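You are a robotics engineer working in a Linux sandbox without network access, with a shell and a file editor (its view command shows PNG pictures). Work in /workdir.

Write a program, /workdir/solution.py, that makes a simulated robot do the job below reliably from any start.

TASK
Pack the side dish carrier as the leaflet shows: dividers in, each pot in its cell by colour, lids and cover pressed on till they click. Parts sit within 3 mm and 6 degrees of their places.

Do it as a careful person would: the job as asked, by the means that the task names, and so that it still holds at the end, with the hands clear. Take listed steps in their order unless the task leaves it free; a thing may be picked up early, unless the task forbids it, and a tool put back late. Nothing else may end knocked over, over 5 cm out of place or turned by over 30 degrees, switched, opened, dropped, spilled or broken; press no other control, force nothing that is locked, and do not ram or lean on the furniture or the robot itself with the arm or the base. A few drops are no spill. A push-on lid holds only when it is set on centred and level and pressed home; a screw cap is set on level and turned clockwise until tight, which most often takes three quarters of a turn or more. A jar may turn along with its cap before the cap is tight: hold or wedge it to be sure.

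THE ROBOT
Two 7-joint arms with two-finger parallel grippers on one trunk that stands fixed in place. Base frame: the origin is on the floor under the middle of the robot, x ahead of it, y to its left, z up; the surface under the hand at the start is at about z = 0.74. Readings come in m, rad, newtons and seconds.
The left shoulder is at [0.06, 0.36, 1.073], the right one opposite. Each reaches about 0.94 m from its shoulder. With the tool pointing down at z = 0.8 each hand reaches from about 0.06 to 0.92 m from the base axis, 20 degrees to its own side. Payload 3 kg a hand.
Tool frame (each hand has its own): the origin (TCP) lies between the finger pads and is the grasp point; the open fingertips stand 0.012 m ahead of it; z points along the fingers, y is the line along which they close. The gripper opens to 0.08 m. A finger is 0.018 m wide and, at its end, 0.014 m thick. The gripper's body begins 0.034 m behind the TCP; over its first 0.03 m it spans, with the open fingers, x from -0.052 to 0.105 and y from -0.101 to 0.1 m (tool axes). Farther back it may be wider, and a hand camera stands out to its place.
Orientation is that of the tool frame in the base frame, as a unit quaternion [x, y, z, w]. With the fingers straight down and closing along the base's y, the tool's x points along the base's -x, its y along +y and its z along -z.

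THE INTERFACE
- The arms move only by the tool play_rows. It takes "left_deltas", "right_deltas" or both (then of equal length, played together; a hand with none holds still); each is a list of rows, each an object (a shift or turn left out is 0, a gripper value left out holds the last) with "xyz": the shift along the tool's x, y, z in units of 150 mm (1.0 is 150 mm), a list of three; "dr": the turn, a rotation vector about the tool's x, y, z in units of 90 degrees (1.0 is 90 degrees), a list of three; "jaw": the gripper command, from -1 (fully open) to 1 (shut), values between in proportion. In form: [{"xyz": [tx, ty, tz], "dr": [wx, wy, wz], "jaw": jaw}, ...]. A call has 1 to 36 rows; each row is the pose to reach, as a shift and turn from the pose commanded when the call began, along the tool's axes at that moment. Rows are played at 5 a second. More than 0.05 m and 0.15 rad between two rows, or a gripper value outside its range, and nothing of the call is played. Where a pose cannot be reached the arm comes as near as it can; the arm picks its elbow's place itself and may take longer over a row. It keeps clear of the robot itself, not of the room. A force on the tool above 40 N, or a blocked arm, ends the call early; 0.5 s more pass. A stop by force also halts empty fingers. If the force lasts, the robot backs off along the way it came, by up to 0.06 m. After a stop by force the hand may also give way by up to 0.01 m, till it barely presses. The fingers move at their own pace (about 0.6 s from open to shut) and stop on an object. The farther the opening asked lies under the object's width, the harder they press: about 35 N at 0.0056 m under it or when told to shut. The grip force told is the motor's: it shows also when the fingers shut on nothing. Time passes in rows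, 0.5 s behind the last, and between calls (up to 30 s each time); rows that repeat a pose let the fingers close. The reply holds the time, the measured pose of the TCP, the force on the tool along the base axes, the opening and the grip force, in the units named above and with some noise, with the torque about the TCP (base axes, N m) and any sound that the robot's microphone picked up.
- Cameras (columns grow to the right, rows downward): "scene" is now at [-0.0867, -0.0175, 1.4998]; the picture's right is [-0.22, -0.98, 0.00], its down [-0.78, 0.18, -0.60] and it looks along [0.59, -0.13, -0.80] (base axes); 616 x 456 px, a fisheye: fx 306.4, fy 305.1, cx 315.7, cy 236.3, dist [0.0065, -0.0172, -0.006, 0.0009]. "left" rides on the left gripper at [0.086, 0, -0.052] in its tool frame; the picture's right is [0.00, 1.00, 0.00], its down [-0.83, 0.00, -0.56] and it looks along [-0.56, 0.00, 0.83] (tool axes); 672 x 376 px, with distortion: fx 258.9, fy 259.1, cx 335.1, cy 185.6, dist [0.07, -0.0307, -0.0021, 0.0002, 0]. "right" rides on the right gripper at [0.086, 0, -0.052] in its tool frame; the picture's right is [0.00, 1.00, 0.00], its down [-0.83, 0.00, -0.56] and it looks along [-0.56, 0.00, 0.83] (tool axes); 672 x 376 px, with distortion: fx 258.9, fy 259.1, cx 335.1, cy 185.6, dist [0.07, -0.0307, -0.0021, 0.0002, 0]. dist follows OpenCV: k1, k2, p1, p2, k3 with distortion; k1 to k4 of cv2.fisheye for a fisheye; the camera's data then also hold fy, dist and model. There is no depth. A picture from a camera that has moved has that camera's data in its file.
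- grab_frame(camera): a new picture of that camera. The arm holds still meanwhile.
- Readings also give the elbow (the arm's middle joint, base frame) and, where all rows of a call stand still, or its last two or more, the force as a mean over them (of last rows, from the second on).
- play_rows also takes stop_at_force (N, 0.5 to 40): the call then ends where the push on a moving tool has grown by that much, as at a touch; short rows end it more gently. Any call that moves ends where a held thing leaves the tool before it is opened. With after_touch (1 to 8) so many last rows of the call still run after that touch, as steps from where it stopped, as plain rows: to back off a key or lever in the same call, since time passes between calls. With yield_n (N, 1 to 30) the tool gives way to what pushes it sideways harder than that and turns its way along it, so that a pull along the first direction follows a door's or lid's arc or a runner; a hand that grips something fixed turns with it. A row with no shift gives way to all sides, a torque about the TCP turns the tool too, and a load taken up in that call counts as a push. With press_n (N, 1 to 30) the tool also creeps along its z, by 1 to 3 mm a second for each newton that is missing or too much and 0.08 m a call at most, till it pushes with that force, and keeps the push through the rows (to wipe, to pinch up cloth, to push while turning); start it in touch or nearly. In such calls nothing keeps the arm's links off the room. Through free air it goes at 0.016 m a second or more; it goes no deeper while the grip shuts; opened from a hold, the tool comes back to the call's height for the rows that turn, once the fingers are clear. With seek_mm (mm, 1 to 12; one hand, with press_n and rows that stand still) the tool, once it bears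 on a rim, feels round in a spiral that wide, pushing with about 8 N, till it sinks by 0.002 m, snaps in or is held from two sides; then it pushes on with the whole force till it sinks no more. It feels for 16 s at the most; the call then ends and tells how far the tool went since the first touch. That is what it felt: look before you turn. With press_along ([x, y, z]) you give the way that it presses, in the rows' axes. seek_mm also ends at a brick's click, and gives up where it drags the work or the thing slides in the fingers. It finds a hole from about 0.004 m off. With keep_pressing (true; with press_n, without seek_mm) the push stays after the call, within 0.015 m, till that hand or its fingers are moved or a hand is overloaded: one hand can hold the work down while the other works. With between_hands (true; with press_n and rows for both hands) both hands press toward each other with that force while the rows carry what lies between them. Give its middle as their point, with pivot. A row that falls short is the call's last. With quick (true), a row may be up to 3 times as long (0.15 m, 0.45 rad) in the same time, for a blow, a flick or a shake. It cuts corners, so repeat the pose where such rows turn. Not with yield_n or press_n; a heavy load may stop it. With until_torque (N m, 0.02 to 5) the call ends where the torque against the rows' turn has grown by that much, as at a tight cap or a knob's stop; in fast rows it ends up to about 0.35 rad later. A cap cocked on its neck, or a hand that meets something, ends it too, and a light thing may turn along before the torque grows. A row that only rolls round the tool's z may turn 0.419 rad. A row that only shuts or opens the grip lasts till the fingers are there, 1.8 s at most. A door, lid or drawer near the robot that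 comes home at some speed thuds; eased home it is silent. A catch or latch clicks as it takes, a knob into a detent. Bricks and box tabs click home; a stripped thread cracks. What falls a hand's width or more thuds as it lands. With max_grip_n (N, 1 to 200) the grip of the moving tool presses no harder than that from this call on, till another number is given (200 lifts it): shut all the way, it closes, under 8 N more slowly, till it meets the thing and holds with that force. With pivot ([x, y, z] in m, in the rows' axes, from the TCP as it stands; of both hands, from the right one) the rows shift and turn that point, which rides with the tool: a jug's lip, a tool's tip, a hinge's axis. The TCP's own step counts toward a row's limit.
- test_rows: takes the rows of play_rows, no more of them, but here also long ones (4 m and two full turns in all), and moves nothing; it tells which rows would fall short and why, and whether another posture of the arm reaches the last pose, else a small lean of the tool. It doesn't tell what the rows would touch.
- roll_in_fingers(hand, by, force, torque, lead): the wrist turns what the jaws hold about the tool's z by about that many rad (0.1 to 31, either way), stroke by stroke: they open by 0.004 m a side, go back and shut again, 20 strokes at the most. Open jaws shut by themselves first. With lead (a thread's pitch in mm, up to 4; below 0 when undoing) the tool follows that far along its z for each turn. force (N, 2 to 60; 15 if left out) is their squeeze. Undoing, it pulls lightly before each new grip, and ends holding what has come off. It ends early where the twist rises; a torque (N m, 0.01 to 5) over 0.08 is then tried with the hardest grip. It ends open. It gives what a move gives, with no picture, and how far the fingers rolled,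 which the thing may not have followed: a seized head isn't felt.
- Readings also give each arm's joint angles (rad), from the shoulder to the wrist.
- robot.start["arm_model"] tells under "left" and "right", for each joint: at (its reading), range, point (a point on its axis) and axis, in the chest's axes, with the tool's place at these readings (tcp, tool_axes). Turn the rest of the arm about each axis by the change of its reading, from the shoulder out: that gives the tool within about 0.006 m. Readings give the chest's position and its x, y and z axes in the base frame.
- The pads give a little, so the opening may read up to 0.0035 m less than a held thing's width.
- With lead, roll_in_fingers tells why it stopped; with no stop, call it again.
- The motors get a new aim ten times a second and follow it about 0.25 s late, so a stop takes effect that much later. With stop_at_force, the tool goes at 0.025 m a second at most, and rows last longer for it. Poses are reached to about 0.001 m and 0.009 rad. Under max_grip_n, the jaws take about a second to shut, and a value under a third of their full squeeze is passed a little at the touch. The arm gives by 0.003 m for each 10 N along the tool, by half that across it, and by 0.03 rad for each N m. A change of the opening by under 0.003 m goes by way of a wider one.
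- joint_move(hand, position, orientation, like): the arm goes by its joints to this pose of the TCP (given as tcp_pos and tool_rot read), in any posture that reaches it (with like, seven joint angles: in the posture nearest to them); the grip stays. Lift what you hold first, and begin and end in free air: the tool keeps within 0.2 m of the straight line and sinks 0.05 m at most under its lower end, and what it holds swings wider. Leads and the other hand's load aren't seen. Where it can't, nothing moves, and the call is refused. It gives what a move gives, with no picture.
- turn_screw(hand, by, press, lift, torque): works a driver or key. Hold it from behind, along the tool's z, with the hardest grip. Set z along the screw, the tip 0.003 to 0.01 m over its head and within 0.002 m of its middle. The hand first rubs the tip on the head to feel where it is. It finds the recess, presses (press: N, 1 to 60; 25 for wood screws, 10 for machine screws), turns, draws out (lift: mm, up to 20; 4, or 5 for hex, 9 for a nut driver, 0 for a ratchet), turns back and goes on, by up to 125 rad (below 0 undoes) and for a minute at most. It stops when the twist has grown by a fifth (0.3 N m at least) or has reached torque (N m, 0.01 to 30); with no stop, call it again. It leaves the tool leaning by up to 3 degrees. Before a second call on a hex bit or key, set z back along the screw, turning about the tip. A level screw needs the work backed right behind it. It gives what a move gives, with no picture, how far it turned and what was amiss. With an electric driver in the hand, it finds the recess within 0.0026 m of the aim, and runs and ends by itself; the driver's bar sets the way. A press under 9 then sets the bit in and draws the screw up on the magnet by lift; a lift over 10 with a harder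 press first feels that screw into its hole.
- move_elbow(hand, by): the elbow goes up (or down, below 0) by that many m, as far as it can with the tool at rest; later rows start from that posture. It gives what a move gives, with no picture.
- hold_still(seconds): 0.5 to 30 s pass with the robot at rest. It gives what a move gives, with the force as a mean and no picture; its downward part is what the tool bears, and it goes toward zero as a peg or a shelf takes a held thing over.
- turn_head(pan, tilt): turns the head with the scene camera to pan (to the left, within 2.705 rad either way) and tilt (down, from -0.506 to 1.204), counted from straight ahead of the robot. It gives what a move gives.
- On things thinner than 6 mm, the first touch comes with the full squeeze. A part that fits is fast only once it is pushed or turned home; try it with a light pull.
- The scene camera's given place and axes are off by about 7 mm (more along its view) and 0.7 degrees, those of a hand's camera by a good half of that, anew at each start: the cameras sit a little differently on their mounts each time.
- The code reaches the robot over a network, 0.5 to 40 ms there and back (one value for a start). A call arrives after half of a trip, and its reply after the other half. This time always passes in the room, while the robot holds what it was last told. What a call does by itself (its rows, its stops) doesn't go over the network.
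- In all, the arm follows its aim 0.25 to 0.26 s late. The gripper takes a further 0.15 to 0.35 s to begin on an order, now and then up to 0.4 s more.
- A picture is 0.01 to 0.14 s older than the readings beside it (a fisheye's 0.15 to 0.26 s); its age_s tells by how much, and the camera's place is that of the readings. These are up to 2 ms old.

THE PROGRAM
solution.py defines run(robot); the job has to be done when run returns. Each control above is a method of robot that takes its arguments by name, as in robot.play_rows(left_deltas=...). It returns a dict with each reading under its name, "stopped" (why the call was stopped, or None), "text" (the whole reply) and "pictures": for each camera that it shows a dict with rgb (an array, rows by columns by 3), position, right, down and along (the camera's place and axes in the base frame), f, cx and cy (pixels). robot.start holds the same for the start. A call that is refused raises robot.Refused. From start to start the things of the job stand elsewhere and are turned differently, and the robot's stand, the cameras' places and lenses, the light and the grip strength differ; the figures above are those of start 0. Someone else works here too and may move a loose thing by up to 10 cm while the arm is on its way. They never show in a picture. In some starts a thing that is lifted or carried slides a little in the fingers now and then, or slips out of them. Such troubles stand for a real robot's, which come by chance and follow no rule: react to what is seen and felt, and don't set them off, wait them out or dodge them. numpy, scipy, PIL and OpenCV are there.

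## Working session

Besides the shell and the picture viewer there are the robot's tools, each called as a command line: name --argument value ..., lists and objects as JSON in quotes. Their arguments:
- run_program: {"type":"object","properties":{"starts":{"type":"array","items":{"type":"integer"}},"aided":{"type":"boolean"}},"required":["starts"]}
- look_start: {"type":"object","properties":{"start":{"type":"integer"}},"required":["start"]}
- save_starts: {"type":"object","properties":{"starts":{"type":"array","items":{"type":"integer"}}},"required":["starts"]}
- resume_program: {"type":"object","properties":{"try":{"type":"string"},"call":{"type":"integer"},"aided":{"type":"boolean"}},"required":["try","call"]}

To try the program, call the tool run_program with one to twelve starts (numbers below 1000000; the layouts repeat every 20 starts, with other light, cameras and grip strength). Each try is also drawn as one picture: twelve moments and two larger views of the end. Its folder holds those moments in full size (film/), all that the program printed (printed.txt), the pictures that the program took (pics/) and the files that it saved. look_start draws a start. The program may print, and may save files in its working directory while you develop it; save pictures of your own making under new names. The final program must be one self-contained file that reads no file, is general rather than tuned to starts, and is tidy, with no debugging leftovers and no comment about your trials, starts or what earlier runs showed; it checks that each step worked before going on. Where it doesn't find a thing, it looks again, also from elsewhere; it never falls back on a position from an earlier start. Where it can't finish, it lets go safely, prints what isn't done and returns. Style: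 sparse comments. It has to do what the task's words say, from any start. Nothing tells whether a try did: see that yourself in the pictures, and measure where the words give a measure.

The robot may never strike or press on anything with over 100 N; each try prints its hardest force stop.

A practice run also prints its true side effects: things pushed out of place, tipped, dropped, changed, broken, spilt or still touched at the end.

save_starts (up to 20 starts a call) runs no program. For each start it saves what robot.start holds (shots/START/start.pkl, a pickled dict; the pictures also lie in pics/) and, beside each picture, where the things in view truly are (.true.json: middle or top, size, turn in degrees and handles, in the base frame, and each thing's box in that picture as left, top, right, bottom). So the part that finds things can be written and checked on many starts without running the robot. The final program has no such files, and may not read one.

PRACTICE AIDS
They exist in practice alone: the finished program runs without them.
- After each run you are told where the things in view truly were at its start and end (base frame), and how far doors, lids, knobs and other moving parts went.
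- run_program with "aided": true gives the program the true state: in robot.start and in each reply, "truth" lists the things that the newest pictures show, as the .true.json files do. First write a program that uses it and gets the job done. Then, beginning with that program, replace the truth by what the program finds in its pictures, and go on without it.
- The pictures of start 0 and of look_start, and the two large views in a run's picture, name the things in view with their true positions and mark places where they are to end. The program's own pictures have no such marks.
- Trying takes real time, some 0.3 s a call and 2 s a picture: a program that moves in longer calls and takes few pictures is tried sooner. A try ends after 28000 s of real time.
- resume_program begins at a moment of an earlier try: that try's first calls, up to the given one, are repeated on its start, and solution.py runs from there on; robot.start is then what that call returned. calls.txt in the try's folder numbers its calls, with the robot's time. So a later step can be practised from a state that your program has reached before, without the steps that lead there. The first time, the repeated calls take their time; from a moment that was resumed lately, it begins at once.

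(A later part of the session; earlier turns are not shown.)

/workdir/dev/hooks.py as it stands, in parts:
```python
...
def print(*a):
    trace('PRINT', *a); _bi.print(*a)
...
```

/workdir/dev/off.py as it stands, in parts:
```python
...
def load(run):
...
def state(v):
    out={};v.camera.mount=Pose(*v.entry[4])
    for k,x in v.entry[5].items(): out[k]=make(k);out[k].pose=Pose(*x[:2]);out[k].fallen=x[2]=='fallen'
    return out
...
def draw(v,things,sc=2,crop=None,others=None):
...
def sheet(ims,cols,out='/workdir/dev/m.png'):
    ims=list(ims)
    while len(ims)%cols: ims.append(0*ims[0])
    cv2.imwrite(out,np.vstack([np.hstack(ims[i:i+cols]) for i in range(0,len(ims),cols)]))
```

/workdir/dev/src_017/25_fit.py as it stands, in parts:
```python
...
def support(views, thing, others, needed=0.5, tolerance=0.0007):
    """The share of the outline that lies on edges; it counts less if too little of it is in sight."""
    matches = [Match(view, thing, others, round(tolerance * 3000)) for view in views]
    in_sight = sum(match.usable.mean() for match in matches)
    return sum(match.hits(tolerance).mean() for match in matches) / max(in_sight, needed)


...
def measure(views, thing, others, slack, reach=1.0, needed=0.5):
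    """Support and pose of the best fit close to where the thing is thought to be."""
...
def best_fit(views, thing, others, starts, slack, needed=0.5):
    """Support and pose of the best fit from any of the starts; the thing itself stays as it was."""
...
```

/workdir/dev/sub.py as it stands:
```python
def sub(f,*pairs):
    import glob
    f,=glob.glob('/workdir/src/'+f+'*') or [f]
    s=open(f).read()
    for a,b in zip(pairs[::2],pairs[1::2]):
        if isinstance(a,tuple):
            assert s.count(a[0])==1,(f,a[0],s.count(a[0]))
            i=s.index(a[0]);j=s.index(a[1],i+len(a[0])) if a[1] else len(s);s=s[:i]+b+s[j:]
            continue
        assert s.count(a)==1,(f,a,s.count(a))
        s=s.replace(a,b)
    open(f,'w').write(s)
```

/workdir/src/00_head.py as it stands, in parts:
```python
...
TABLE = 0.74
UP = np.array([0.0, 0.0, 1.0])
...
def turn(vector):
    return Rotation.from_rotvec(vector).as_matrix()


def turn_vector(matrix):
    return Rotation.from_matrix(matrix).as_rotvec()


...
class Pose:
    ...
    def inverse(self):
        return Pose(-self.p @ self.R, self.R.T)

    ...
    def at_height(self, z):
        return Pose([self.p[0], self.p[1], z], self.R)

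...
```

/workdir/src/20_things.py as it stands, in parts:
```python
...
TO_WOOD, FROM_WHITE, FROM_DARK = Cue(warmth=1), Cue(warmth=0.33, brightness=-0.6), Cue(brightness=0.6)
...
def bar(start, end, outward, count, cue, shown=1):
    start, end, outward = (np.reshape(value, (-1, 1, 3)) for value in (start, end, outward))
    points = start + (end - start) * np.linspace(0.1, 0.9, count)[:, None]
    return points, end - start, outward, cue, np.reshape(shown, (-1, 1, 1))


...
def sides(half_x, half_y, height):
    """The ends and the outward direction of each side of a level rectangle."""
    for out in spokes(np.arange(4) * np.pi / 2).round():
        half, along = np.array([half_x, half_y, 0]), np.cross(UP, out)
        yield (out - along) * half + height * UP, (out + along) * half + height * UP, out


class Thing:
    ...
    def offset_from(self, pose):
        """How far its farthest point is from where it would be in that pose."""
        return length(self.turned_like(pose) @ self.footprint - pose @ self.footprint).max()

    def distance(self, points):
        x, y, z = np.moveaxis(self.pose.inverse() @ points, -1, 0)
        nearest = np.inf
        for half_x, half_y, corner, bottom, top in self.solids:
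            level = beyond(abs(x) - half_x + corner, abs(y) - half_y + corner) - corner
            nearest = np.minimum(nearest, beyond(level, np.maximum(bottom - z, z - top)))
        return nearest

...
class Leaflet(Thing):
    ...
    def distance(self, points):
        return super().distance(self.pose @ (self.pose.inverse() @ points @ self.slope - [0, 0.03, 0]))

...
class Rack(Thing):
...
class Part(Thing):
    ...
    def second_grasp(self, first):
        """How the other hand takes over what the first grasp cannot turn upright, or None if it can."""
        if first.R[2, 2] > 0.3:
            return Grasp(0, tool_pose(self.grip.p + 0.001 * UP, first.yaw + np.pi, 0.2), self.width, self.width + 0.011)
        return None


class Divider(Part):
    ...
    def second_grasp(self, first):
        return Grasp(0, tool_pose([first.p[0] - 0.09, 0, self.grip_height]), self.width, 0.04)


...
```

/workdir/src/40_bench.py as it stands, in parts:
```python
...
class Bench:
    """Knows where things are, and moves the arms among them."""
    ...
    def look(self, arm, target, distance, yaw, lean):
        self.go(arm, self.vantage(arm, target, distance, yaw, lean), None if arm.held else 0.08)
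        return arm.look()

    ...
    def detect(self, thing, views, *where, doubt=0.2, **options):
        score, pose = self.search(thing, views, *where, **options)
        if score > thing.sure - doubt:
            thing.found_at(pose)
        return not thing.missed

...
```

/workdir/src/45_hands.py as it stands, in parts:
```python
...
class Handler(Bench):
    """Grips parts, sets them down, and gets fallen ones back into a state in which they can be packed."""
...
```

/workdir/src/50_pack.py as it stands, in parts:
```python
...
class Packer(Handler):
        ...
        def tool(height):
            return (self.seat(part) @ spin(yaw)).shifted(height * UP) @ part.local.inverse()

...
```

View /workdir/dev/m.png

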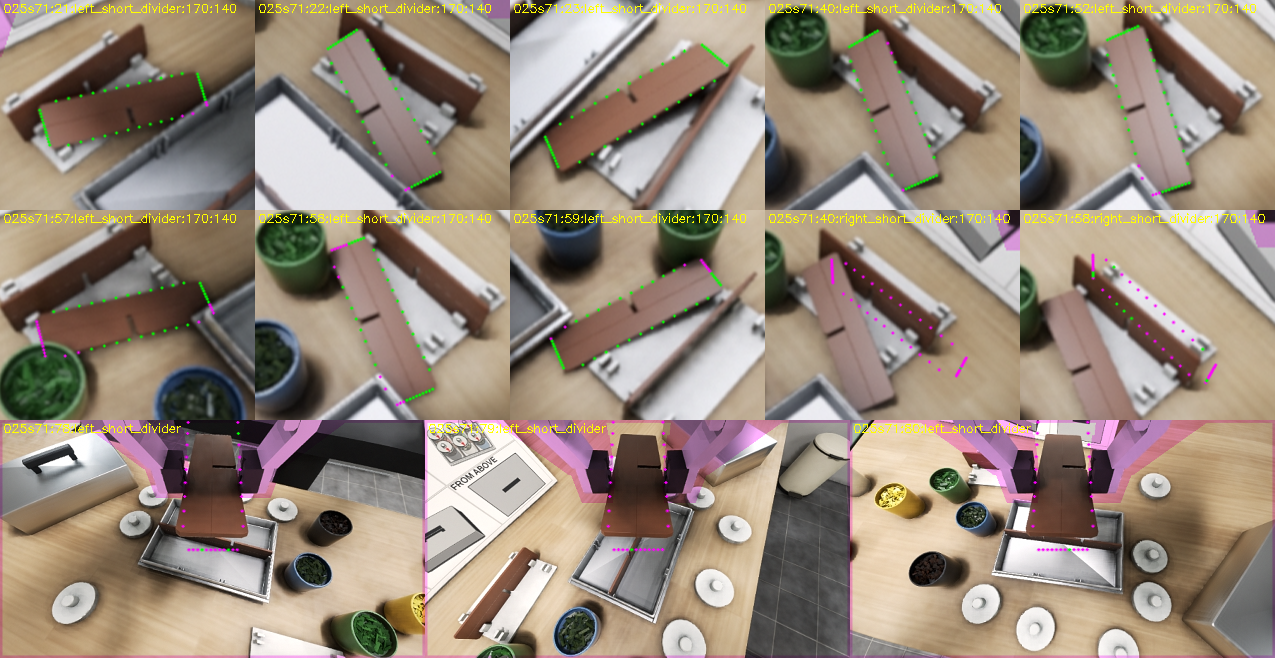

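```bash
cd /workdir/dev; cp -r ../src src_025; python - <<'EOF'
from sub import sub
sub('20', '''        return np.minimum(super().distance(points), posts)
''', '''        return np.minimum(super().distance(points), posts)

    def edges(self, eye, count):
        for start, end, out in sides(0.061, 0.043, 0.005):
            yield bar(start, end, out, 2 * count, FROM_WHITE)
''', '''    @property
    def radius(self):
''', '''    @property
    def undisturbed(self):
        return not (self.holder or self.missed or self.fallen)

    @property
    def radius(self):
''')
sub('40', '''            standing = not (thing.holder or thing.missed or thing.fallen)
            if standing and''', '''            if thing.undisturbed and''', '''    def look_around(self, arm, place):
''', '''    def follow_rack(self, views):
        """The rack is loose, and takes along the dividers that stand in it."""
        score, pose = measure(views, self.rack, self.known, self.rack.level_slack, 4, 1.2)
        if score > 0.6 and self.rack.offset_from(pose) > 0.004:
            for thing in self.known:
                if isinstance(thing, Divider) and thing.undisturbed:
                    thing.pose = pose @ self.rack.pose.inverse() @ thing.pose
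            self.rack.pose = pose

    def look_around(self, arm, place):
''', '''            if self.detect(thing, views, doubt=-0.15''', '''            self.follow_rack(views)
            if self.detect(thing, views, doubt=-0.15''')
sub('45', '''    def turn_upright(self, part):
        grasp = part.second_grasp(self.busy.grasp.pose)
''', '''    def measure_pivot(self, arm, part):
        """A divider held by its edges may have swung about the line between the fingertips."""
        pinch = arm.pose @ Pose(0.011 * UP)
        angles = sorted(np.linspace(-1.2, 1.2, 41), key=abs)
        starts = [pinch @ Pose(R=turn([0, angle, 0])) @ pinch.inverse() @ part.pose for angle in angles]
        score, pose = best_fit([arm.look()], part, [], starts, [0.004, 0.003, 0.001, 0.05, 0.02, 0.05], 0.3)
        if score > 0.6:
            part.pose = pose

    def turn_upright(self, part):
        if isinstance(part, Divider):
            self.measure_pivot(self.busy, part)
        grasp = part.second_grasp(part.local.inverse())
''')
EOF
cat > t29.py <<'EOF'
from off import *
ims=[]
for run,idx in (('025_start71',(21,33,39,51,57,75)),('022_start10',(22,40,46,58)),('024_start11',(15,21)),('023_start7',(21,39,63))):
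    V=load(run)[0];S=state(V[14]);B=Bench.__new__(Bench);B.rack=Rack('rack')
    D=[t for k,t in state(V[13]).items() if 'divider' in k];B.rack.pose=Pose(np.mean([d.pose.p for d in D],0),D[0].pose.R).at_height(TABLE)
    for i in idx:
        vs=[V[i+k] for k in range(3)];S=state(vs[0]);S0=state(V[i-1]);B.things=[S0[k] if t.fallen else t for k,t in S.items()];state(vs[0])
        t0=time.time();s,p=measure(vs,B.rack,B.known,B.rack.level_slack,4,1.2);print(run,i,f'{s:.2f} moved {B.rack.offset_from(p)*1000:.0f} {time.time()-t0:.1f}s',end='; ')
        if s>.6:B.rack.pose=p
        ims.append(draw(vs[1],[B.rack],1.5,(B.rack.pose.p,170,140),B.known))
sheet(ims,5)
V=load('025_start71')[0]
for i in (78,79,80):
    v=V[i];t=state(v)['left short divider'];p0=t.pose
    class A: pose=v.tool;look=staticmethod(lambda:v)
    t0=time.time();Handler.measure_pivot(None,A,t);print('\n',support([v],t,[],.3),turn_vector(p0.R.T@t.pose.R),(t.pose.inverse()@v.tool@(.011*UP))*1000,time.time()-t0,end='')
EOF
python t29.py
```

```text
025_start71 21 0.53 moved 2 0.6s; 025_start71 33 0.52 moved 65 0.6s; 025_start71 39 0.36 moved 108 0.6s; 025_start71 51 0.46 moved 94 0.6s; 025_start71 57 0.32 moved 81 0.6s; 025_start71 75 0.44 moved 153 0.6s; 022_start10 22 0.60 moved 2 0.5s; 022_start10 40 0.74 moved 27 0.5s; 022_start10 46 0.77 moved 21 0.5s; 022_start10 58 0.76 moved 20 0.5s; 024_start11 15 0.64 moved 1 0.6s; 024_start11 21 0.47 moved 78 0.5s; 023_start7 21 0.89 moved 2 0.0s; 023_start7 39 0.75 moved 12 0.5s; 023_start7 63 0.84 moved 2 0.6s; 
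 0.9743589743589743 [-0.03 -0.01  0.42] [26.12  1.8  16.63] 0.28029417991638184
 1.0 [-0.03 -0.01  0.43] [26.03  1.79 16.7 ] 0.27860331535339355
 0.9575862378996989 [-0.03 -0.01  0.43] [26.31  1.89 16.71] 0.2633090019226074
```

View /workdir/dev/m.png

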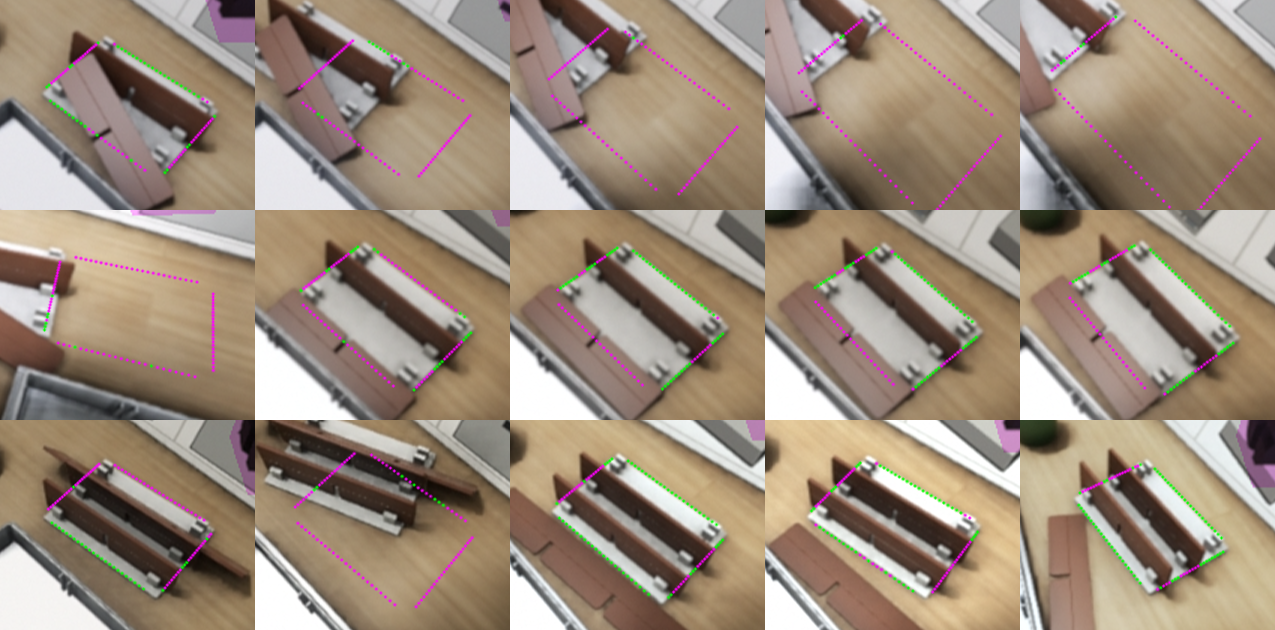

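```bash
cd /workdir; wc -l src/*.py; cat dev/build.sh; cat src/40_bench.py
```

```text
  110 src/00_head.py
   98 src/10_view.py
  447 src/20_things.py
  169 src/25_fit.py
  174 src/30_arm.py
  197 src/40_bench.py
  122 src/45_hands.py
  331 src/50_pack.py
 1648 total
#!/bin/bash
cd /workdir
if [ -z "$1" ]; then cat src/*.py dev/hooks.py > solution.py; elif [ "$1" = final ]; then cat src/*.py > solution.py; else (cat src/*.py dev/hooks.py dev/inject.py; echo "_CHANCE, _UPTO = $1") > solution.py; fi
python -c "exec(open('/workdir/solution.py').read())" && wc -l solution.py

# ---------------------------------------------------------------- finding things and getting about

SEARCH_SPOTS = [(0.55, -0.12), (0.5, 0.2), (0.55, -0.42), (0.36, -0.05), (0.7, 0.15), (0.7, -0.25), (0.38, 0.35)]
MOUNT_SLACK = [0.006] * 3 + [0.01] * 3


def viewpoint(target, distance, yaw, lean):
    pose = tool_pose(target, yaw, lean)
    return pose.shifted(-pose.R @ (LENS @ (distance * UP)))


class Bench:
    """Knows where things are, and moves the arms among them."""

    def __init__(self, robot, things):
        self.things, self.table, self.rack = things, Table("table"), Rack("rack")
        self.arms = [Arm(robot, "right"), Arm(robot, "left")]
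        self.busy, self.setbacks = self.arms[0], 0
        self.spots = []  # places where something can be set down

    @property
    def known(self):
        return [thing for thing in self.things if thing.found]

    def other(self, arm):
        return self.arms[arm is self.arms[0]]

    def obstacles(self, arm, *left_out):
        fixed = [self.table, self.rack, Lane(self.other(arm).shoulder, self.other(arm).rest.p, 0.1)]
        return fixed + [thing for thing in self.known if thing not in left_out and not thing.rides_with(arm)]

    def whim(self, count=None):
        """A random cost, so that a choice which keeps failing is not made for ever."""
        return RANDOM.uniform(0, 1.5 * max(self.setbacks - 1, 0), count)

    def effort(self, arm, pose, opening, obstacles, loaded=True):
        """The cost of a tool pose in strain and crowding; infinite if it cannot be taken."""
        cost = arm.strain(pose)
        if cost < np.inf:
            hand, tips = arm.skin(pose, opening, loaded)
            for thing in obstacles:
                gap = min(thing.gaps(hand).min(), 3 * thing.gaps(tips).min())
                if gap < 0:
                    return np.inf
                cost += 12 * np.exp(-gap / 0.005)
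        return cost

    def go(self, arm, goal, opening=None):
        """Moves to the goal, over whatever is in the way."""
        obstacles, start = self.obstacles(arm), arm.aim
        margin = 0.011 + (0.1 * arm.held.radius if arm.held else 0)
        for height in np.arange(min(start.p[2], goal.p[2]), TABLE + 0.5, 0.008):
            first, last = (pose.at_height(max(height, pose.p[2])) for pose in (start, goal))
            swept = np.vstack([points for pose in arm.line(first, last, 0.015)
                               for width in {arm.opening, opening or arm.opening} for points in arm.skin(pose, width)])
            if all(thing.gaps(swept).min() > margin for thing in obstacles):
                break
        way = [high for high, low in ((first, start), (last, goal)) if high.p[2] > low.p[2]]
        arm.move(*way, goal, step=0.03 if arm.held else 0.045, opening=opening)

    def park(self, arm):
        if length(arm.aim.p - arm.rest.p) > 0.02:
            self.go(arm, arm.rest)
            arm.unwind()

    def use(self, arm):
        self.park(self.other(arm))
        self.busy = arm

    def vantage(self, arm, target, distance, yaw, lean, lanes=()):
        """The feasible viewpoint that is closest to the wanted one."""
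        obstacles, best = self.obstacles(arm) + list(lanes), (np.inf, None)
        changes = grid(np.linspace(-3, 3, 31), np.linspace(-0.3, 0.6, 7), [1, 0.85, 1.15])
        costs = (changes - [0, 0, 1]) ** 2 @ [3, 12, 50] + 4 * self.whim(len(changes))
        for index in np.argsort(costs):
            if costs[index] < best[0]:
                swing, tip, scale = changes[index]
                pose = viewpoint(target, distance * scale, yaw + swing, lean + tip)
                cost = costs[index] + self.effort(arm, pose, 0.08, obstacles)
                best = (cost, pose) if cost < best[0] else best
        if best[1] is None:
            raise Trouble(f"the {arm.name} hand has no place to look from")
        return best[1]

    def look(self, arm, target, distance, yaw, lean):
        self.go(arm, self.vantage(arm, target, distance, yaw, lean), None if arm.held else 0.08)
        return arm.look()

    def search(self, thing, views, middle=(0.55, -0.08), reach=0.6, slack=0):
        """Searches the table in each view in turn, and judges the guesses by all of them."""
        best = (0.0, None)
        for view in views:
            for start in table_guesses(view, thing, self.known, middle, reach):
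                score, pose = best_fit(views, thing, self.known, [start], thing.level_slack + slack, 0.65)
                if (score > best[0] + 0.02 and abs(pose.p[2] - TABLE) < 0.02 and thing.looks_right(views, pose.p)
                        and is_free(pose.p + 0.005 * UP, thing, self.known)):
                    best = score, pose.at_height(TABLE + thing.rest)
            if best[0] > thing.sure:
                break
        return best

    def detect(self, thing, views, *where, doubt=0.2, **options):
        score, pose = self.search(thing, views, *where, **options)
        if score > thing.sure - doubt:
            thing.found_at(pose)
        return not thing.missed

    def search_fallen(self, part, views, middle):
        """The pose of a part that may lie any way up, on the table or on other things."""
        part.fallen = True
        middles = RANDOM.uniform([-0.2, -0.2, 0], [0.2, 0.2, 0.09], (150000, 3)) + [*middle, TABLE]
        for view in views:
            colours, shown = view.sample(middles[:, None] + ring(0.8 * part.middle[2], 0, 3))
            middles = middles[(part.has_tint(tints(colours)) | ~shown).any(1)]
        middles = middles[sum(view.shows(middles) for view in views) > 1]
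        if not len(middles):
            return None
        best = (0.0, None)
        for _ in range(3):
            places, axes = RANDOM.choice(middles, 30000), Rotation.random(30000, RANDOM).as_matrix()
            starts = hunt(views, part, self.known, places, axes, [0.015] * 3 + [0.6] * 3, 0.006, 12)
            starts += [start @ part.flip for start in starts] + [part.pose]
            for start in starts + [part.levelled(start) for start in starts if start.tilt < 0.5]:
                slack = [0.01] * 3 + [min(start.tilt, 0.2)] * 2 + [0.2]
                score, pose = best_fit(views, part, self.known, [start], slack, 1.2)
                if score > min(part.sure - 0.08, 0.68) and self.could_be(part, pose):
                    score += 0.04 * (pose.tilt < 0.12) + part.upright_bias * pose.R[2, 2]
                    score += 0.2 * np.mean([part.markings(view, pose) for view in views])
                    best = (score, pose) if score > best[0] else best
            if best[0] > 0.9:
                break
        return best[1]

    def could_be(self, part, pose):
        hull, others = pose @ part.hull, [thing for thing in self.known if not thing.missed]
        sunk = sum((thing.gaps(hull) < -0.004).mean() for thing in others if not thing.rides_with(part))
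        return hull[:, 2].min() > TABLE - 0.005 and sunk < 0.2 and has_room(part, pose @ part.middle, pose.R, others)

    def track(self, thing, views, dead_band=0.0, slack=None):
        score, pose = measure(views, thing, self.known, slack or thing.level_slack)
        if score < thing.sure and not thing.holder:
            elsewhere = self.search(thing, views, thing.pose.p, 0.13)
            score, pose = elsewhere if elsewhere[0] > score + 0.05 else (score, pose)
        if score < thing.sure - 0.25:
            self.miss(thing)
        if thing.offset_from(pose) > dead_band:
            thing.pose = pose

    def miss(self, thing, sign=None):
        thing.missed = True
        raise Trouble(sign or f"the {thing.name} is not where it was")

    def seems_gone(self, thing, views, share=0.4):
        matches = [Match(view, thing, self.known, 6) for view in views]
        in_sight = sum(match.usable.mean() for match in matches)
        return in_sight > 0.2 and sum(match.hits(0.0025).mean() for match in matches) < share * in_sight

    def notice_changes(self, view):
        for thing in self.known:
            if thing.undisturbed and length(thing.pose.p - view.pose.p) < 0.4 and self.seems_gone(thing, [view]):
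                score, pose = self.search(thing, [view], thing.pose.p, 0.13)
                if score > thing.sure:
                    thing.pose = pose

    def follow_rack(self, views):
        """The rack is loose, and takes along the dividers that stand in it."""
        score, pose = measure(views, self.rack, self.known, self.rack.level_slack, 4, 1.2)
        if score > 0.6 and self.rack.offset_from(pose) > 0.004:
            for thing in self.known:
                if isinstance(thing, Divider) and thing.undisturbed:
                    thing.pose = pose @ self.rack.pose.inverse() @ thing.pose
            self.rack.pose = pose

    def look_around(self, arm, place):
        arm = self.other(arm) if isinstance(arm.held, Cover) else arm
        self.use(arm)
        yaws = arm.bearing(place) + arm.side * np.array([1.0, -0.5, -2.0])
        yaws = yaws[::1 if (arm.unwrapped_yaw(arm.aim) - yaws[1]) * arm.side > 0 else -1]
        return [self.look(arm, [*place, TABLE + 0.02], 0.29, yaw, -0.1) for yaw in yaws]

    def find(self, thing):
        """Looks where the thing was, then all over the table."""
        thing.ride_with(None)
        places = [(self.busy, thing.pose.p[:2])] * thing.found + [(self.arms[y > 0], (x, y)) for x, y in SEARCH_SPOTS]
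        for arm, place in places:
            views, thing.fallen = self.look_around(arm, place), False
            self.follow_rack(views)
            if self.detect(thing, views, doubt=-0.15 if isinstance(thing, Divider) else 0.07):  # they look alike
                return
            self.notice_changes(views[1])
            pose = self.search_fallen(thing, views, place)
            if pose and length(pose.p[:2] - place) > 0.09:
                pose = self.search_fallen(thing, self.look_around(arm, pose.p[:2]), pose.p[:2])
            if pose:
                return thing.found_at(pose)
        raise Lost(f"the {thing.name} is nowhere to be seen")
```

```bash
cd /workdir; cat src/45_hands.py
```

```text
# ---------------------------------------------------------------- handling parts

class Handler(Bench):
    """Grips parts, sets them down, and gets fallen ones back into a state in which they can be packed."""

    def grip(self, arm, part, grasp):
        arm.grasp, arm.sounds, point = grasp, "", grasp.pose.p
        first_touch = 7 if grasp.width > 0.006 else part.squeeze
        arm.play([arm.aim.shifted(part.pose.R @ (grasp.sway @ point - point))] * 3, 0, max_grip_n=first_touch)
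        arm.jaws(0, max_grip_n=part.squeeze)
        if not arm.grips:
            self.miss(part, f"the fingers shut to {arm.opening * 1000:.0f} mm on the {part.name}")
        part.ride_with(arm)
        axes = grasp.pose.R.T @ grasp.sway.R
        part.local = Pose((part.local @ grasp.sway @ point) * [1, 0, 1] - axes @ point, axes)
        arm.held, part.fallen, part.astray, part.failed_grasps = part, False, False, []

    def let_go(self, arm, holder):
        part, arm.held = arm.held, None
        part.ride_with(holder)
        arm.jaws(part.release if holder else arm.grasp.opening)
        arm.move(arm.aim.shifted(0.03 * UP), step=0.02)

    def put_down(self, arm, part):
        """Sets the part on a free spot of the table, as upright as the grasp allows."""
        obstacles, options = self.obstacles(arm), []
        load = [thing.pose @ thing.hull for thing in self.known if thing.rides_with(arm)]
        load = arm.pose.inverse() @ np.vstack(load)
        for spot in self.spots:
            room = min(thing.distance(spot) - 0.03 * thing.astray for thing in obstacles[1:]) - part.solids[0][1]
            for yaw, lean in grid(np.arange(12) * np.pi / 6, np.linspace(-1.1, 0.6, 18)) if room > 0.012 else []:
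                tool = tool_pose([0, 0, 0], yaw, lean)
                tool = tool.shifted(spot - tool @ part.local @ part.middle).at_height(TABLE - (tool @ load)[:, 2].min())
                cost = 20 * (tool @ part.local).tilt + 8 * length(tool.p - arm.aim.p) + 0.1 / room
                options.append((cost + self.effort(arm, tool.shifted(0.004 * UP), arm.grasp.opening, obstacles), tool))
        options = [tool for cost, tool in sorted(options, key=itemgetter(0))[:30] if cost < np.inf]
        tool = next((tool for tool in options if arm.reaches(tool.shifted(0.06 * UP), tool)), None)
        if tool is None:
            raise Lost(f"there is no room to set the {part.name} down")
        self.go(arm, tool.shifted(0.015 * UP))
        arm.feel(tool.shifted(-0.004 * UP), 3)
        part.missed = True
        self.let_go(arm, None)

    def hand_over(self, giver, part, grasp):
        """The hands meet in the middle, both leaning alike."""
        taker, first = self.other(giver), part.local.inverse()
        left = unit(grasp.pose.R[:, 2] - first.R[:, 2]) * giver.side
        up = -unit(grasp.pose.R[:, 2] + first.R[:, 2])
        self.go(giver, Pose([0.5, 0, TABLE + 0.19], [np.cross(left, up), left, up]) @ first)
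        tool = part.pose @ grasp.pose
        self.go(taker, tool.backed(0.12), grasp.opening)
        taker.move(tool.backed(0.025), step=0.02)
        try:
            if not taker.feel(tool, 4):
                raise Trouble(f"the {taker.name} hand could not take the {part.name} over")
            self.grip(taker, part, grasp)
        finally:
            self.busy, free = part.holder, self.other(part.holder)
            free.held = None
            free.jaws(0.08)
            free.move(free.aim.backed(0.12))
            self.park(free)
        self.go(taker, tool_pose(taker.aim.p, taker.aim.yaw))

    def measure_pivot(self, arm, part):
        """A divider held by its edges may have swung about the line between the fingertips."""
        pinch = arm.pose @ Pose(0.011 * UP)
        angles = sorted(np.linspace(-1.2, 1.2, 41), key=abs)
        starts = [pinch @ Pose(R=turn([0, angle, 0])) @ pinch.inverse() @ part.pose for angle in angles]
        score, pose = best_fit([arm.look()], part, [], starts, [0.004, 0.003, 0.001, 0.05, 0.02, 0.05], 0.3)
        if score > 0.6:
            part.pose = pose

    def turn_upright(self, part):
        if isinstance(part, Divider):
            self.measure_pivot(self.busy, part)
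        grasp = part.second_grasp(part.local.inverse())
        if grasp:
            self.hand_over(self.busy, part, grasp)
        if part.stands_alone:
            self.put_down(self.busy, part)

    def ways_out(self, part):
        """Costs and poses of the ways along which a lying divider can slide to where it can be gripped."""
        def overlap(pose):
            return sum((thing.gaps(pose @ plate) < 0).sum() for thing in obstacles)

        def crowding(tool):
            return min(30, *(self.effort(arm, tool, 0.05, obstacles) for arm in self.arms))

        obstacles, lowest = self.obstacles(self.busy, part), (part.pose @ part.hull)[:, 2].min()
        start = upright(part.pose @ part.middle, np.arctan2(part.pose.R[1, 0], part.pose.R[0, 0])).at_height(lowest)
        plate = grid(np.linspace(-1, 1, 21) * (part.radius - 0.003), [-0.014, 0, 0.014], [0.003])
        tools = [tool_pose([x * part.radius, 0, 0.015], np.pi * (x > 0)) for x in (-0.9, -0.55, 0.55, 0.9)]
        allowed = overlap(start)
        for along, across, swing in grid(np.linspace(-0.2, 0.2, 17), np.linspace(-0.06, 0.06, 9), [0, -0.4, 0.4]):
            way = [start @ upright([s * along, s * across, 0], s * s * swing) for s in np.linspace(0, 1, 9)]
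            if all(overlap(pose) <= allowed for pose in way[::-1]):
                cost = np.mean([crowding(way[-1] @ tool) for tool in tools])
                if cost < 28:
                    yield cost + 40 * np.hypot(along, across) + 3 * abs(swing) + RANDOM.uniform(0, part.attempts), way

    def drag(self, part):
        """Slides a lying divider out under the fingertips; tells whether there was a way."""
        height = (part.pose @ part.middle)[2] + 0.016
        for _, way in sorted(self.ways_out(part), key=itemgetter(0)):
            options = []
            for arm, yaw, lean in product(self.arms, (-np.pi / 2, np.pi / 2), (0, 0.35)):
                tools = [tool_pose(pose.p, pose.yaw + yaw, lean).at_height(height + 0.01 * lean) for pose in way]
                cost = sum(self.effort(arm, tool, 0.04, self.obstacles(arm, part)) for tool in tools)
                options.append((cost + 50 * lean, arm, tools))
            cost, arm, tools = min(options, key=itemgetter(0))
            if cost < np.inf:
                self.use(arm)
                self.go(arm, tools[0].shifted(0.025 * UP), 0.04)
                part.missed = True
                arm.slide(tools)
                return True
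        return False
```

```bash
cd /workdir; cat src/50_pack.py
```

```text
# ---------------------------------------------------------------- packing

CELLS = {"red": (-1, 1), "green": (0, 1), "yellow": (1, 1), "black": (-1, -1), "white": (0, -1), "blue": (1, -1)}


class Packer(Handler):
    def __init__(self, robot):
        floor, pitch = Pan.floor, Pan.pitch
        self.pan, self.leaflet = Pan("pan"), Leaflet("leaflet")
        above, below = np.linspace(0.022, 0.03, 3), np.linspace(0.004, 0.012, 3)
        self.dividers = [Divider("long divider", upright([0, 0, floor]), 0.0995, ([-pitch / 2, pitch / 2], [0], above))]
        self.dividers += [Divider(f"{side} short divider", upright([x, 0, floor], np.pi / 2), 0.0655, ([0], [0], below))
                          for side, x in (("left", -pitch / 2), ("right", pitch / 2))]
        self.pots = [Pot(colour, upright([x * pitch, y * pitch / 2, floor])) for colour, (x, y) in CELLS.items()]
        self.lids = [Lid(pot) for pot in self.pots]
        self.cover = Cover("cover", upright([0, 0, 0.016]))
        self.parts = self.dividers + self.pots + self.lids + [self.cover]
        super().__init__(robot, [self.pan, self.leaflet] + self.parts)

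    def survey(self):
        """Finds everything, and learns from the pan and the lids how the hand cameras are mounted."""
        pan, wide, close = self.pan, [], []
        for x, y in SEARCH_SPOTS:
            self.use(self.arms[int(y > 0)])
            wide = [self.look(self.busy, [x, y, TABLE], 0.42, 0, -0.45)]
            self.detect(self.cover, wide, slack=[0, 0, 0.01, 0, 0, 0])
            if self.detect(pan, wide, slack=[0, 0, 0.01, 0, 0, 0]):
                break
        else:
            raise Lost("the pan is nowhere to be seen")
        for arm in self.arms:
            self.use(arm)
            for yaw, lean in ((1.0, -0.15), (-0.3, -0.35), (-1.9, -0.1)):
                close.append(self.look(arm, pan.pose.p, 0.27, arm.side * yaw, lean))
            close.insert(0, self.look(arm, pan.pose.p + [0.17, 0, 0], 0.28, -arm.side * 0.3, -0.15))
            for yaw, lean in ((0, -0.25), (1.3, 0.1)):
                wide.append(self.look(arm, pan.pose.p + [0.02, arm.side * 0.27, 0], 0.38, arm.side * yaw, lean))
        mounts = {arm.camera: MOUNT_SLACK for arm in self.arms}
        fit(wide + close, {pan: pan.level_slack, **mounts}, [], (20, 14, 10, 6, 4, 2.5))
        marks = [pan] + [lid for lid in self.lids if self.detect(lid, wide + close)]
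        fit(wide + close, {**{mark: mark.level_slack for mark in marks}, **mounts}, self.known)
        for thing in sorted(self.pots, key=lambda pot: pot.colour in ("black", "white")) + [self.cover]:
            self.detect(thing, wide + close)
        for thing in (self.dividers[0], self.leaflet):
            self.detect(thing, close + wide)
        for thing in self.dividers[1:]:
            self.detect(thing, close + wide, self.dividers[0].pose.p, 0.08)
        if all(divider.found for divider in self.dividers):
            self.locate_rack()
        self.spots = [part.pose.p for part in self.parts if part.found and part.stands_alone]

    def locate_rack(self):
        """The rack lies under the dividers; of the short ones, that on the pan's side is taken first."""
        long, first, second = self.dividers
        first.pose, second.pose = sorted((first.pose, second.pose), key=lambda pose: length(pose.p - self.pan.pose.p))
        self.rack.pose = Pose((long.pose.p + first.pose.p + second.pose.p) / 3, long.pose.R).at_height(TABLE)

    def seat(self, part):
        """Where the part belongs, with the pan read as the leaflet shows it: from the robot's side."""
        pan = self.pan.pose
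        return pan @ spin(np.pi * (pan.R[0, 1] < 0)) @ part.seat

    def best_spin(self, arm, part, pose, spins, grasp, opening, near=None):
        """The cheapest of the turns that leave the part looking the same."""
        obstacles, options = self.obstacles(arm, part), []
        for yaw in spins:
            tool = pose @ spin(yaw) @ grasp
            cost = arm.strain(tool.shifted(0.08 * UP)) + self.effort(arm, tool, opening, obstacles, False)
            options.append((cost + (0 if near is None else 0.2 * abs(arm.unwrapped_yaw(tool) - near)), yaw))
        return min(options)

    def best_seat_spin(self, arm, part, grasp, tool):
        target = self.seat(part).shifted(0.004 * UP)
        return self.best_spin(arm, part, target, part.seat_spins, grasp, part.release, arm.unwrapped_yaw(tool))

    def plan(self, part):
        """Chooses the arm, the grasp and the part's turn."""
        plans, bound = [], np.inf
        grasps = [*part.grasps(), *(part.makeshift_grasps() if part.fallen else ())]
        for grasp in sorted(grasps, key=lambda grasp: grasp.cost):
            for arm in self.arms:
                cost = grasp.cost + 1.5 * (arm is not self.busy) + self.whim()
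                if cost > bound:
                    continue
                pick_cost, yaw = self.best_spin(arm, part, part.pose, part.pick_spins, grasp.pose, grasp.opening)
                cost, tool = cost + pick_cost, part.pose @ spin(yaw) @ grasp.pose
                if cost < bound and not grasp.makeshift:
                    cost += self.best_seat_spin(arm, part, Pose(grasp.pose.p, grasp.sway.R.T @ grasp.pose.R), tool)[0]
                if cost < bound and not any(alike(tool, failed) for failed in part.failed_grasps):
                    plans.append((cost, arm, grasp, yaw, tool))
                    bound = min(bound, cost + 8 * part.fallen)
        for _, arm, grasp, yaw, tool in sorted(plans, key=itemgetter(0))[:40]:
            self.use(arm)
            if not part.fallen or arm.reaches(tool.shifted(0.08 * UP), tool):
                return arm, grasp, yaw
        raise HemmedIn(f"no hand can take the {part.name} to its place")

    def post_watcher(self, arm, part):
        """Brings the free hand to where its camera sees the part and the pan from the side."""
        watcher, target = self.other(arm), self.seat(part)
        lanes = [Lane(arm.shoulder, pose.p, 0.13) for pose in (target, part.pose)]
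        across = abs(target.R[1, 0]) > 0.7
        yaw = -watcher.side * (0.7 if across else 1.3)
        self.go(watcher, self.vantage(watcher, target.p + 0.03 * UP, 0.35, yaw, 0.33, lanes), 0.08)

    def aim_at(self, part):
        """Plans the grasp and measures the part from close by; plans anew if it has moved."""
        for _ in range(4):
            arm, grasp, yaw = self.plan(part)
            expected = part.pose = part.pose @ spin(yaw)
            if part.fallen:
                return arm, grasp
            yaw = expected.yaw - 0.7 * np.sign(expected.yaw) * (part in self.dividers)
            view = self.look(arm, expected @ (0.6 * part.grip.p), 0.17 + part.radius, yaw, -0.2 * bool(part.symmetry))
            self.track(part, [view], 0.0012 * bool(part.symmetry), part.holder and part.seat_slack)
            self.notice_changes(view)
            if part.offset_from(expected) < 0.01:
                part.pose = part.turned_like(expected)
                return arm, grasp
            print(f"The {part.name} has moved.")
        raise Trouble(f"the {part.name} keeps moving")

    def pick(self, part):
        arm, grasp = self.aim_at(part)
        tool = part.pose @ grasp.pose
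        self.go(arm, tool.backed(0.03 + 0.02 * grasp.makeshift), grasp.opening)
        if part.fallen:
            self.pan.missed = True
            part.failed_grasps.append(tool)
        elif part.needs_watching:
            self.post_watcher(arm, part)
        arm.feel(tool.backed(-0.004 * grasp.makeshift), 4)
        if (tool.inverse() @ arm.pose.p)[2] < -0.003:
            self.miss(part, f"the hand met something on its way down to the {part.name}")
        if not part.fallen and self.seems_gone(part, [arm.look()], 0.35):
            self.miss(part, f"the {part.name} is not between the fingers")
        under_flange = not part.holder and self.pan.distance(part.pose @ part.hull).min() < 0.001
        self.grip(arm, part, grasp)
        if under_flange:
            arm.feel(arm.aim.shifted(0.009 * self.pan.outward(part.pose @ part.middle) + 0.003 * UP), 8)
        arm.move(arm.aim.shifted(0.015 * (part.pose.R[:, 2] if part.pose.tilt < 0.3 else UP)), step=0.008)

    def make_room(self, part):
        """Drags a fallen divider out, or else takes away the pot or lid that is closest to the part."""
        if part.fallen and part in self.dividers and self.drag(part):
            self.pan.missed = True
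            return
        gaps = {other: other.distance(part.pose @ part.hull).min() for other in self.pots + self.lids
                if other is not part and other.holder not in self.lids}
        nearest = min(gaps, key=gaps.get)
        if gaps[nearest] > 0.04:
            raise Lost(f"no hand can get at the {part.name}")
        nearest.done, part.failed_grasps = False, []
        self.pick(nearest)
        self.put_down(self.busy, nearest)

    def watch(self, arm, part):
        views = [arm.look()]
        if part.needs_watching:
            views.append(self.other(arm).look())
            views[1].hide_hand(arm.pose, arm.opening)
        return views

    def check_grip(self, part, views):
        """Measures how the part sits in the fingers; tells whether the pictures leave no doubt."""
        before = support(views, part, [], 0.3, 0.001)
        score, pose = measure(views, part, [], part.grip_slack, 2, 0.3)
        if score > max(0.48, before + 0.15) and part.offset_from(pose) > 0.0015:
            print(f"The {part.name} sits {part.offset_from(pose) * 1000:.0f} mm off in the fingers.")
            part.pose = pose
            if part.clicks and self.setbacks < 2:
                raise Trouble(f"the {part.name} needs a new grip")
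            return False
        return before > 0.5

    def place(self, arm, part):
        def tool(height):
            return (self.seat(part) @ spin(yaw)).shifted(height * UP) @ part.local.inverse()

        yaw = self.best_seat_spin(arm, part, arm.grasp.pose, arm.aim)[1]
        for height in (0.008, 0.05):
            self.go(arm, tool(part.depth + height))
            views = self.watch(arm, part)
            if self.seems_gone(self.pan, views, 0.3):
                self.miss(self.pan)
            if self.check_grip(part, views) or not part.needs_watching:
                break
        arm.move(tool(part.depth), step=0.015)
        arm.sounds = ""
        goal = tool(0)
        arm.feel(goal.shifted(-0.005 * UP), 4)
        if part.clicks and not part.clicked:
            self.press_till_click(arm, part)
        elif arm.pose.p[2] > goal.p[2] + 0.002 and part in self.dividers:
            arm.press(10, [arm.aim] * 10, **({"yield_n": 3} if part.attempts % 3 < 2 else {"seek_mm": 4}))
        if arm.pose.p[2] > goal.p[2] + 0.006 and not part.clicked:
            raise Trouble(f"the {part.name} stopped {(arm.pose.p[2] - goal.p[2]) * 1000:.0f} mm over its seat")
        self.let_go(arm, self.pan)
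        part.pose = self.seat(part)
        if part in self.lids:
            part.pot.holder, part.pot.local = part, part.on_pot.inverse()

    def press_till_click(self, arm, part):
        for force, rows, options in ((15, 5, {}), (28, 8, {}), (28, 8, {"seek_mm": 4})):
            arm.press(force, [arm.aim] * rows, **options)
            if "snap" in arm.sounds:
                break
        part.clicked = "snap" in arm.sounds
        if not part.clicked:
            raise Trouble(f"the {part.name} did not click")

    def inspect(self, arm, part):
        """Looks into the pan and marks whether the part, or after the last lid each lid, sits in its place."""
        middle = (self.pan.pose.p + self.seat(part) @ part.grip.p) / 2
        yaw = arm.pose.yaw + RANDOM.uniform(-1, 1) * bool(part.attempts and not part.needs_watching)
        self.go(arm, self.vantage(arm, middle, 0.26, yaw, -0.4), 0.08)
        views = self.watch(arm, part)
        if part is not self.cover:
            self.track(self.pan, views)
        for seated in self.lids if part is self.lids[-1] else [part]:
            self.track(seated, views, slack=seated.seat_slack)
            seated.done = self.is_seated(seated)
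        return part.done

    def is_seated(self, part, margin=0.0):
        return part.clicked == part.clicks and part.offset_from(self.seat(part)) < part.tolerance + margin

    def search_fallen(self, thing, views, middle):
        """The pan cannot fall, but may be partly hidden; a divider may have dropped straight into its slots."""
        if thing is self.pan:
            score, pose = measure(views, thing, self.known, thing.level_slack)
            return pose if score > 0.65 else None
        score, pose = best_fit(views, thing, self.known, [self.seat(thing)], thing.seat_slack)
        thing.fallen = True
        return pose if thing in self.dividers and score > 0.75 else super().search_fallen(thing, views, middle)

    def find(self, thing):
        super().find(thing)
        inside = thing.fallen and self.pan.room_inside(thing.pose @ thing.middle) > 0
        thing.astray = thing.fallen
        if thing.fallen and thing.pose.tilt * thing.radius < 0.003:
            pose, thing.fallen = thing.levelled(thing.pose), False
            seat_height = self.seat(thing).p[2]
            thing.pose = pose.at_height(seat_height) if inside and abs(pose.p[2] - seat_height) < 0.004 else pose
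        elif thing in self.dividers and (thing.pose @ thing.middle)[2] < TABLE + thing.width:
            thing.pose = thing.laid_flat()
        thing.ride_with(self.pan if inside else None)

    def recover(self, arm):
        """Frees the hand from whatever it met, and sets down what is better gripped anew."""
        part = arm.held
        if part:
            part.clicked |= part.clicks and "snap" in arm.sounds
            for other in self.pots + self.lids:
                other.done &= other.holder is not self.pan or self.cover.clicked
        if part and not arm.grips:
            part.missed = True
            return self.let_go(arm, None)
        if not part and arm.grasp and arm.opening < arm.grasp.opening - 0.004:
            arm.jaws(arm.grasp.opening)
        arm.play(arm.line(arm.aim, arm.aim.shifted(0.03 * UP), 0.02))
        if arm.winding > 3 or self.setbacks > 2 and not part:
            self.park(arm)
        if part and part.stands_alone and not self.pan.missed:
            self.put_down(arm, part)

    def bring(self, part):
        """Takes the part a step closer to its seat; all the way if nothing is amiss."""
        if part.holder in self.arms:
            self.use(part.holder)
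            if part.needs_watching:
                self.post_watcher(self.busy, part)
        elif self.is_seated(part, 0.002) and self.inspect(self.busy, part):
            return
        else:
            try:
                self.pick(part)
            except HemmedIn:
                return self.make_room(part)
        if self.busy.grasp.makeshift:
            self.turn_upright(part)
        elif part.stands_alone and not all(other.done for other in self.parts[:self.parts.index(part)]):
            self.put_down(self.busy, part)
        elif not self.pan.missed:
            self.place(self.busy, part)
            self.inspect(self.busy, part)

    def pack(self):
        self.survey()
        part = self.parts[0]
        while not all(part.done for part in self.parts):
            try:
                if self.setbacks:
                    self.recover(self.busy)
                for thing in [self.pan] + self.parts:
                    if thing.missed and thing.holder not in self.arms:
                        self.find(thing)
                part = min(self.parts, key=lambda part: (part.holder not in self.arms, part.done, not part.astray))
                self.bring(part)
                self.setbacks = 0
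            except Trouble as trouble:
                print(f"Trying again: {trouble}.")
                self.setbacks += 1
            part.attempts += not part.done
            if max(part.attempts, self.setbacks) > 16:
                raise Lost(f"the {part.name} would not go into its place")

    def retire(self, arm):
        """Sets down what the hand still holds, if need be where it is, and takes the hand out of the way."""
        if arm.held:
            with suppress(Trouble, Lost):
                self.put_down(arm, arm.held)
        with suppress(Trouble):
            if arm.held:
                arm.feel(arm.aim.at_height(TABLE), 3)
                self.let_go(arm, None)
        with suppress(Trouble):
            self.park(arm)


def run(robot):
    packer = Packer(robot)
    try:
        packer.pack()
    except (Lost, Trouble) as reason:
        print(f"Giving up: {reason}.")
    for arm in (packer.busy, packer.other(packer.busy)):
        packer.retire(arm)
    left = ", ".join(part.name for part in packer.parts if not part.done)
    print(f"Not in place: {left}." if left else "The carrier is packed.")
```

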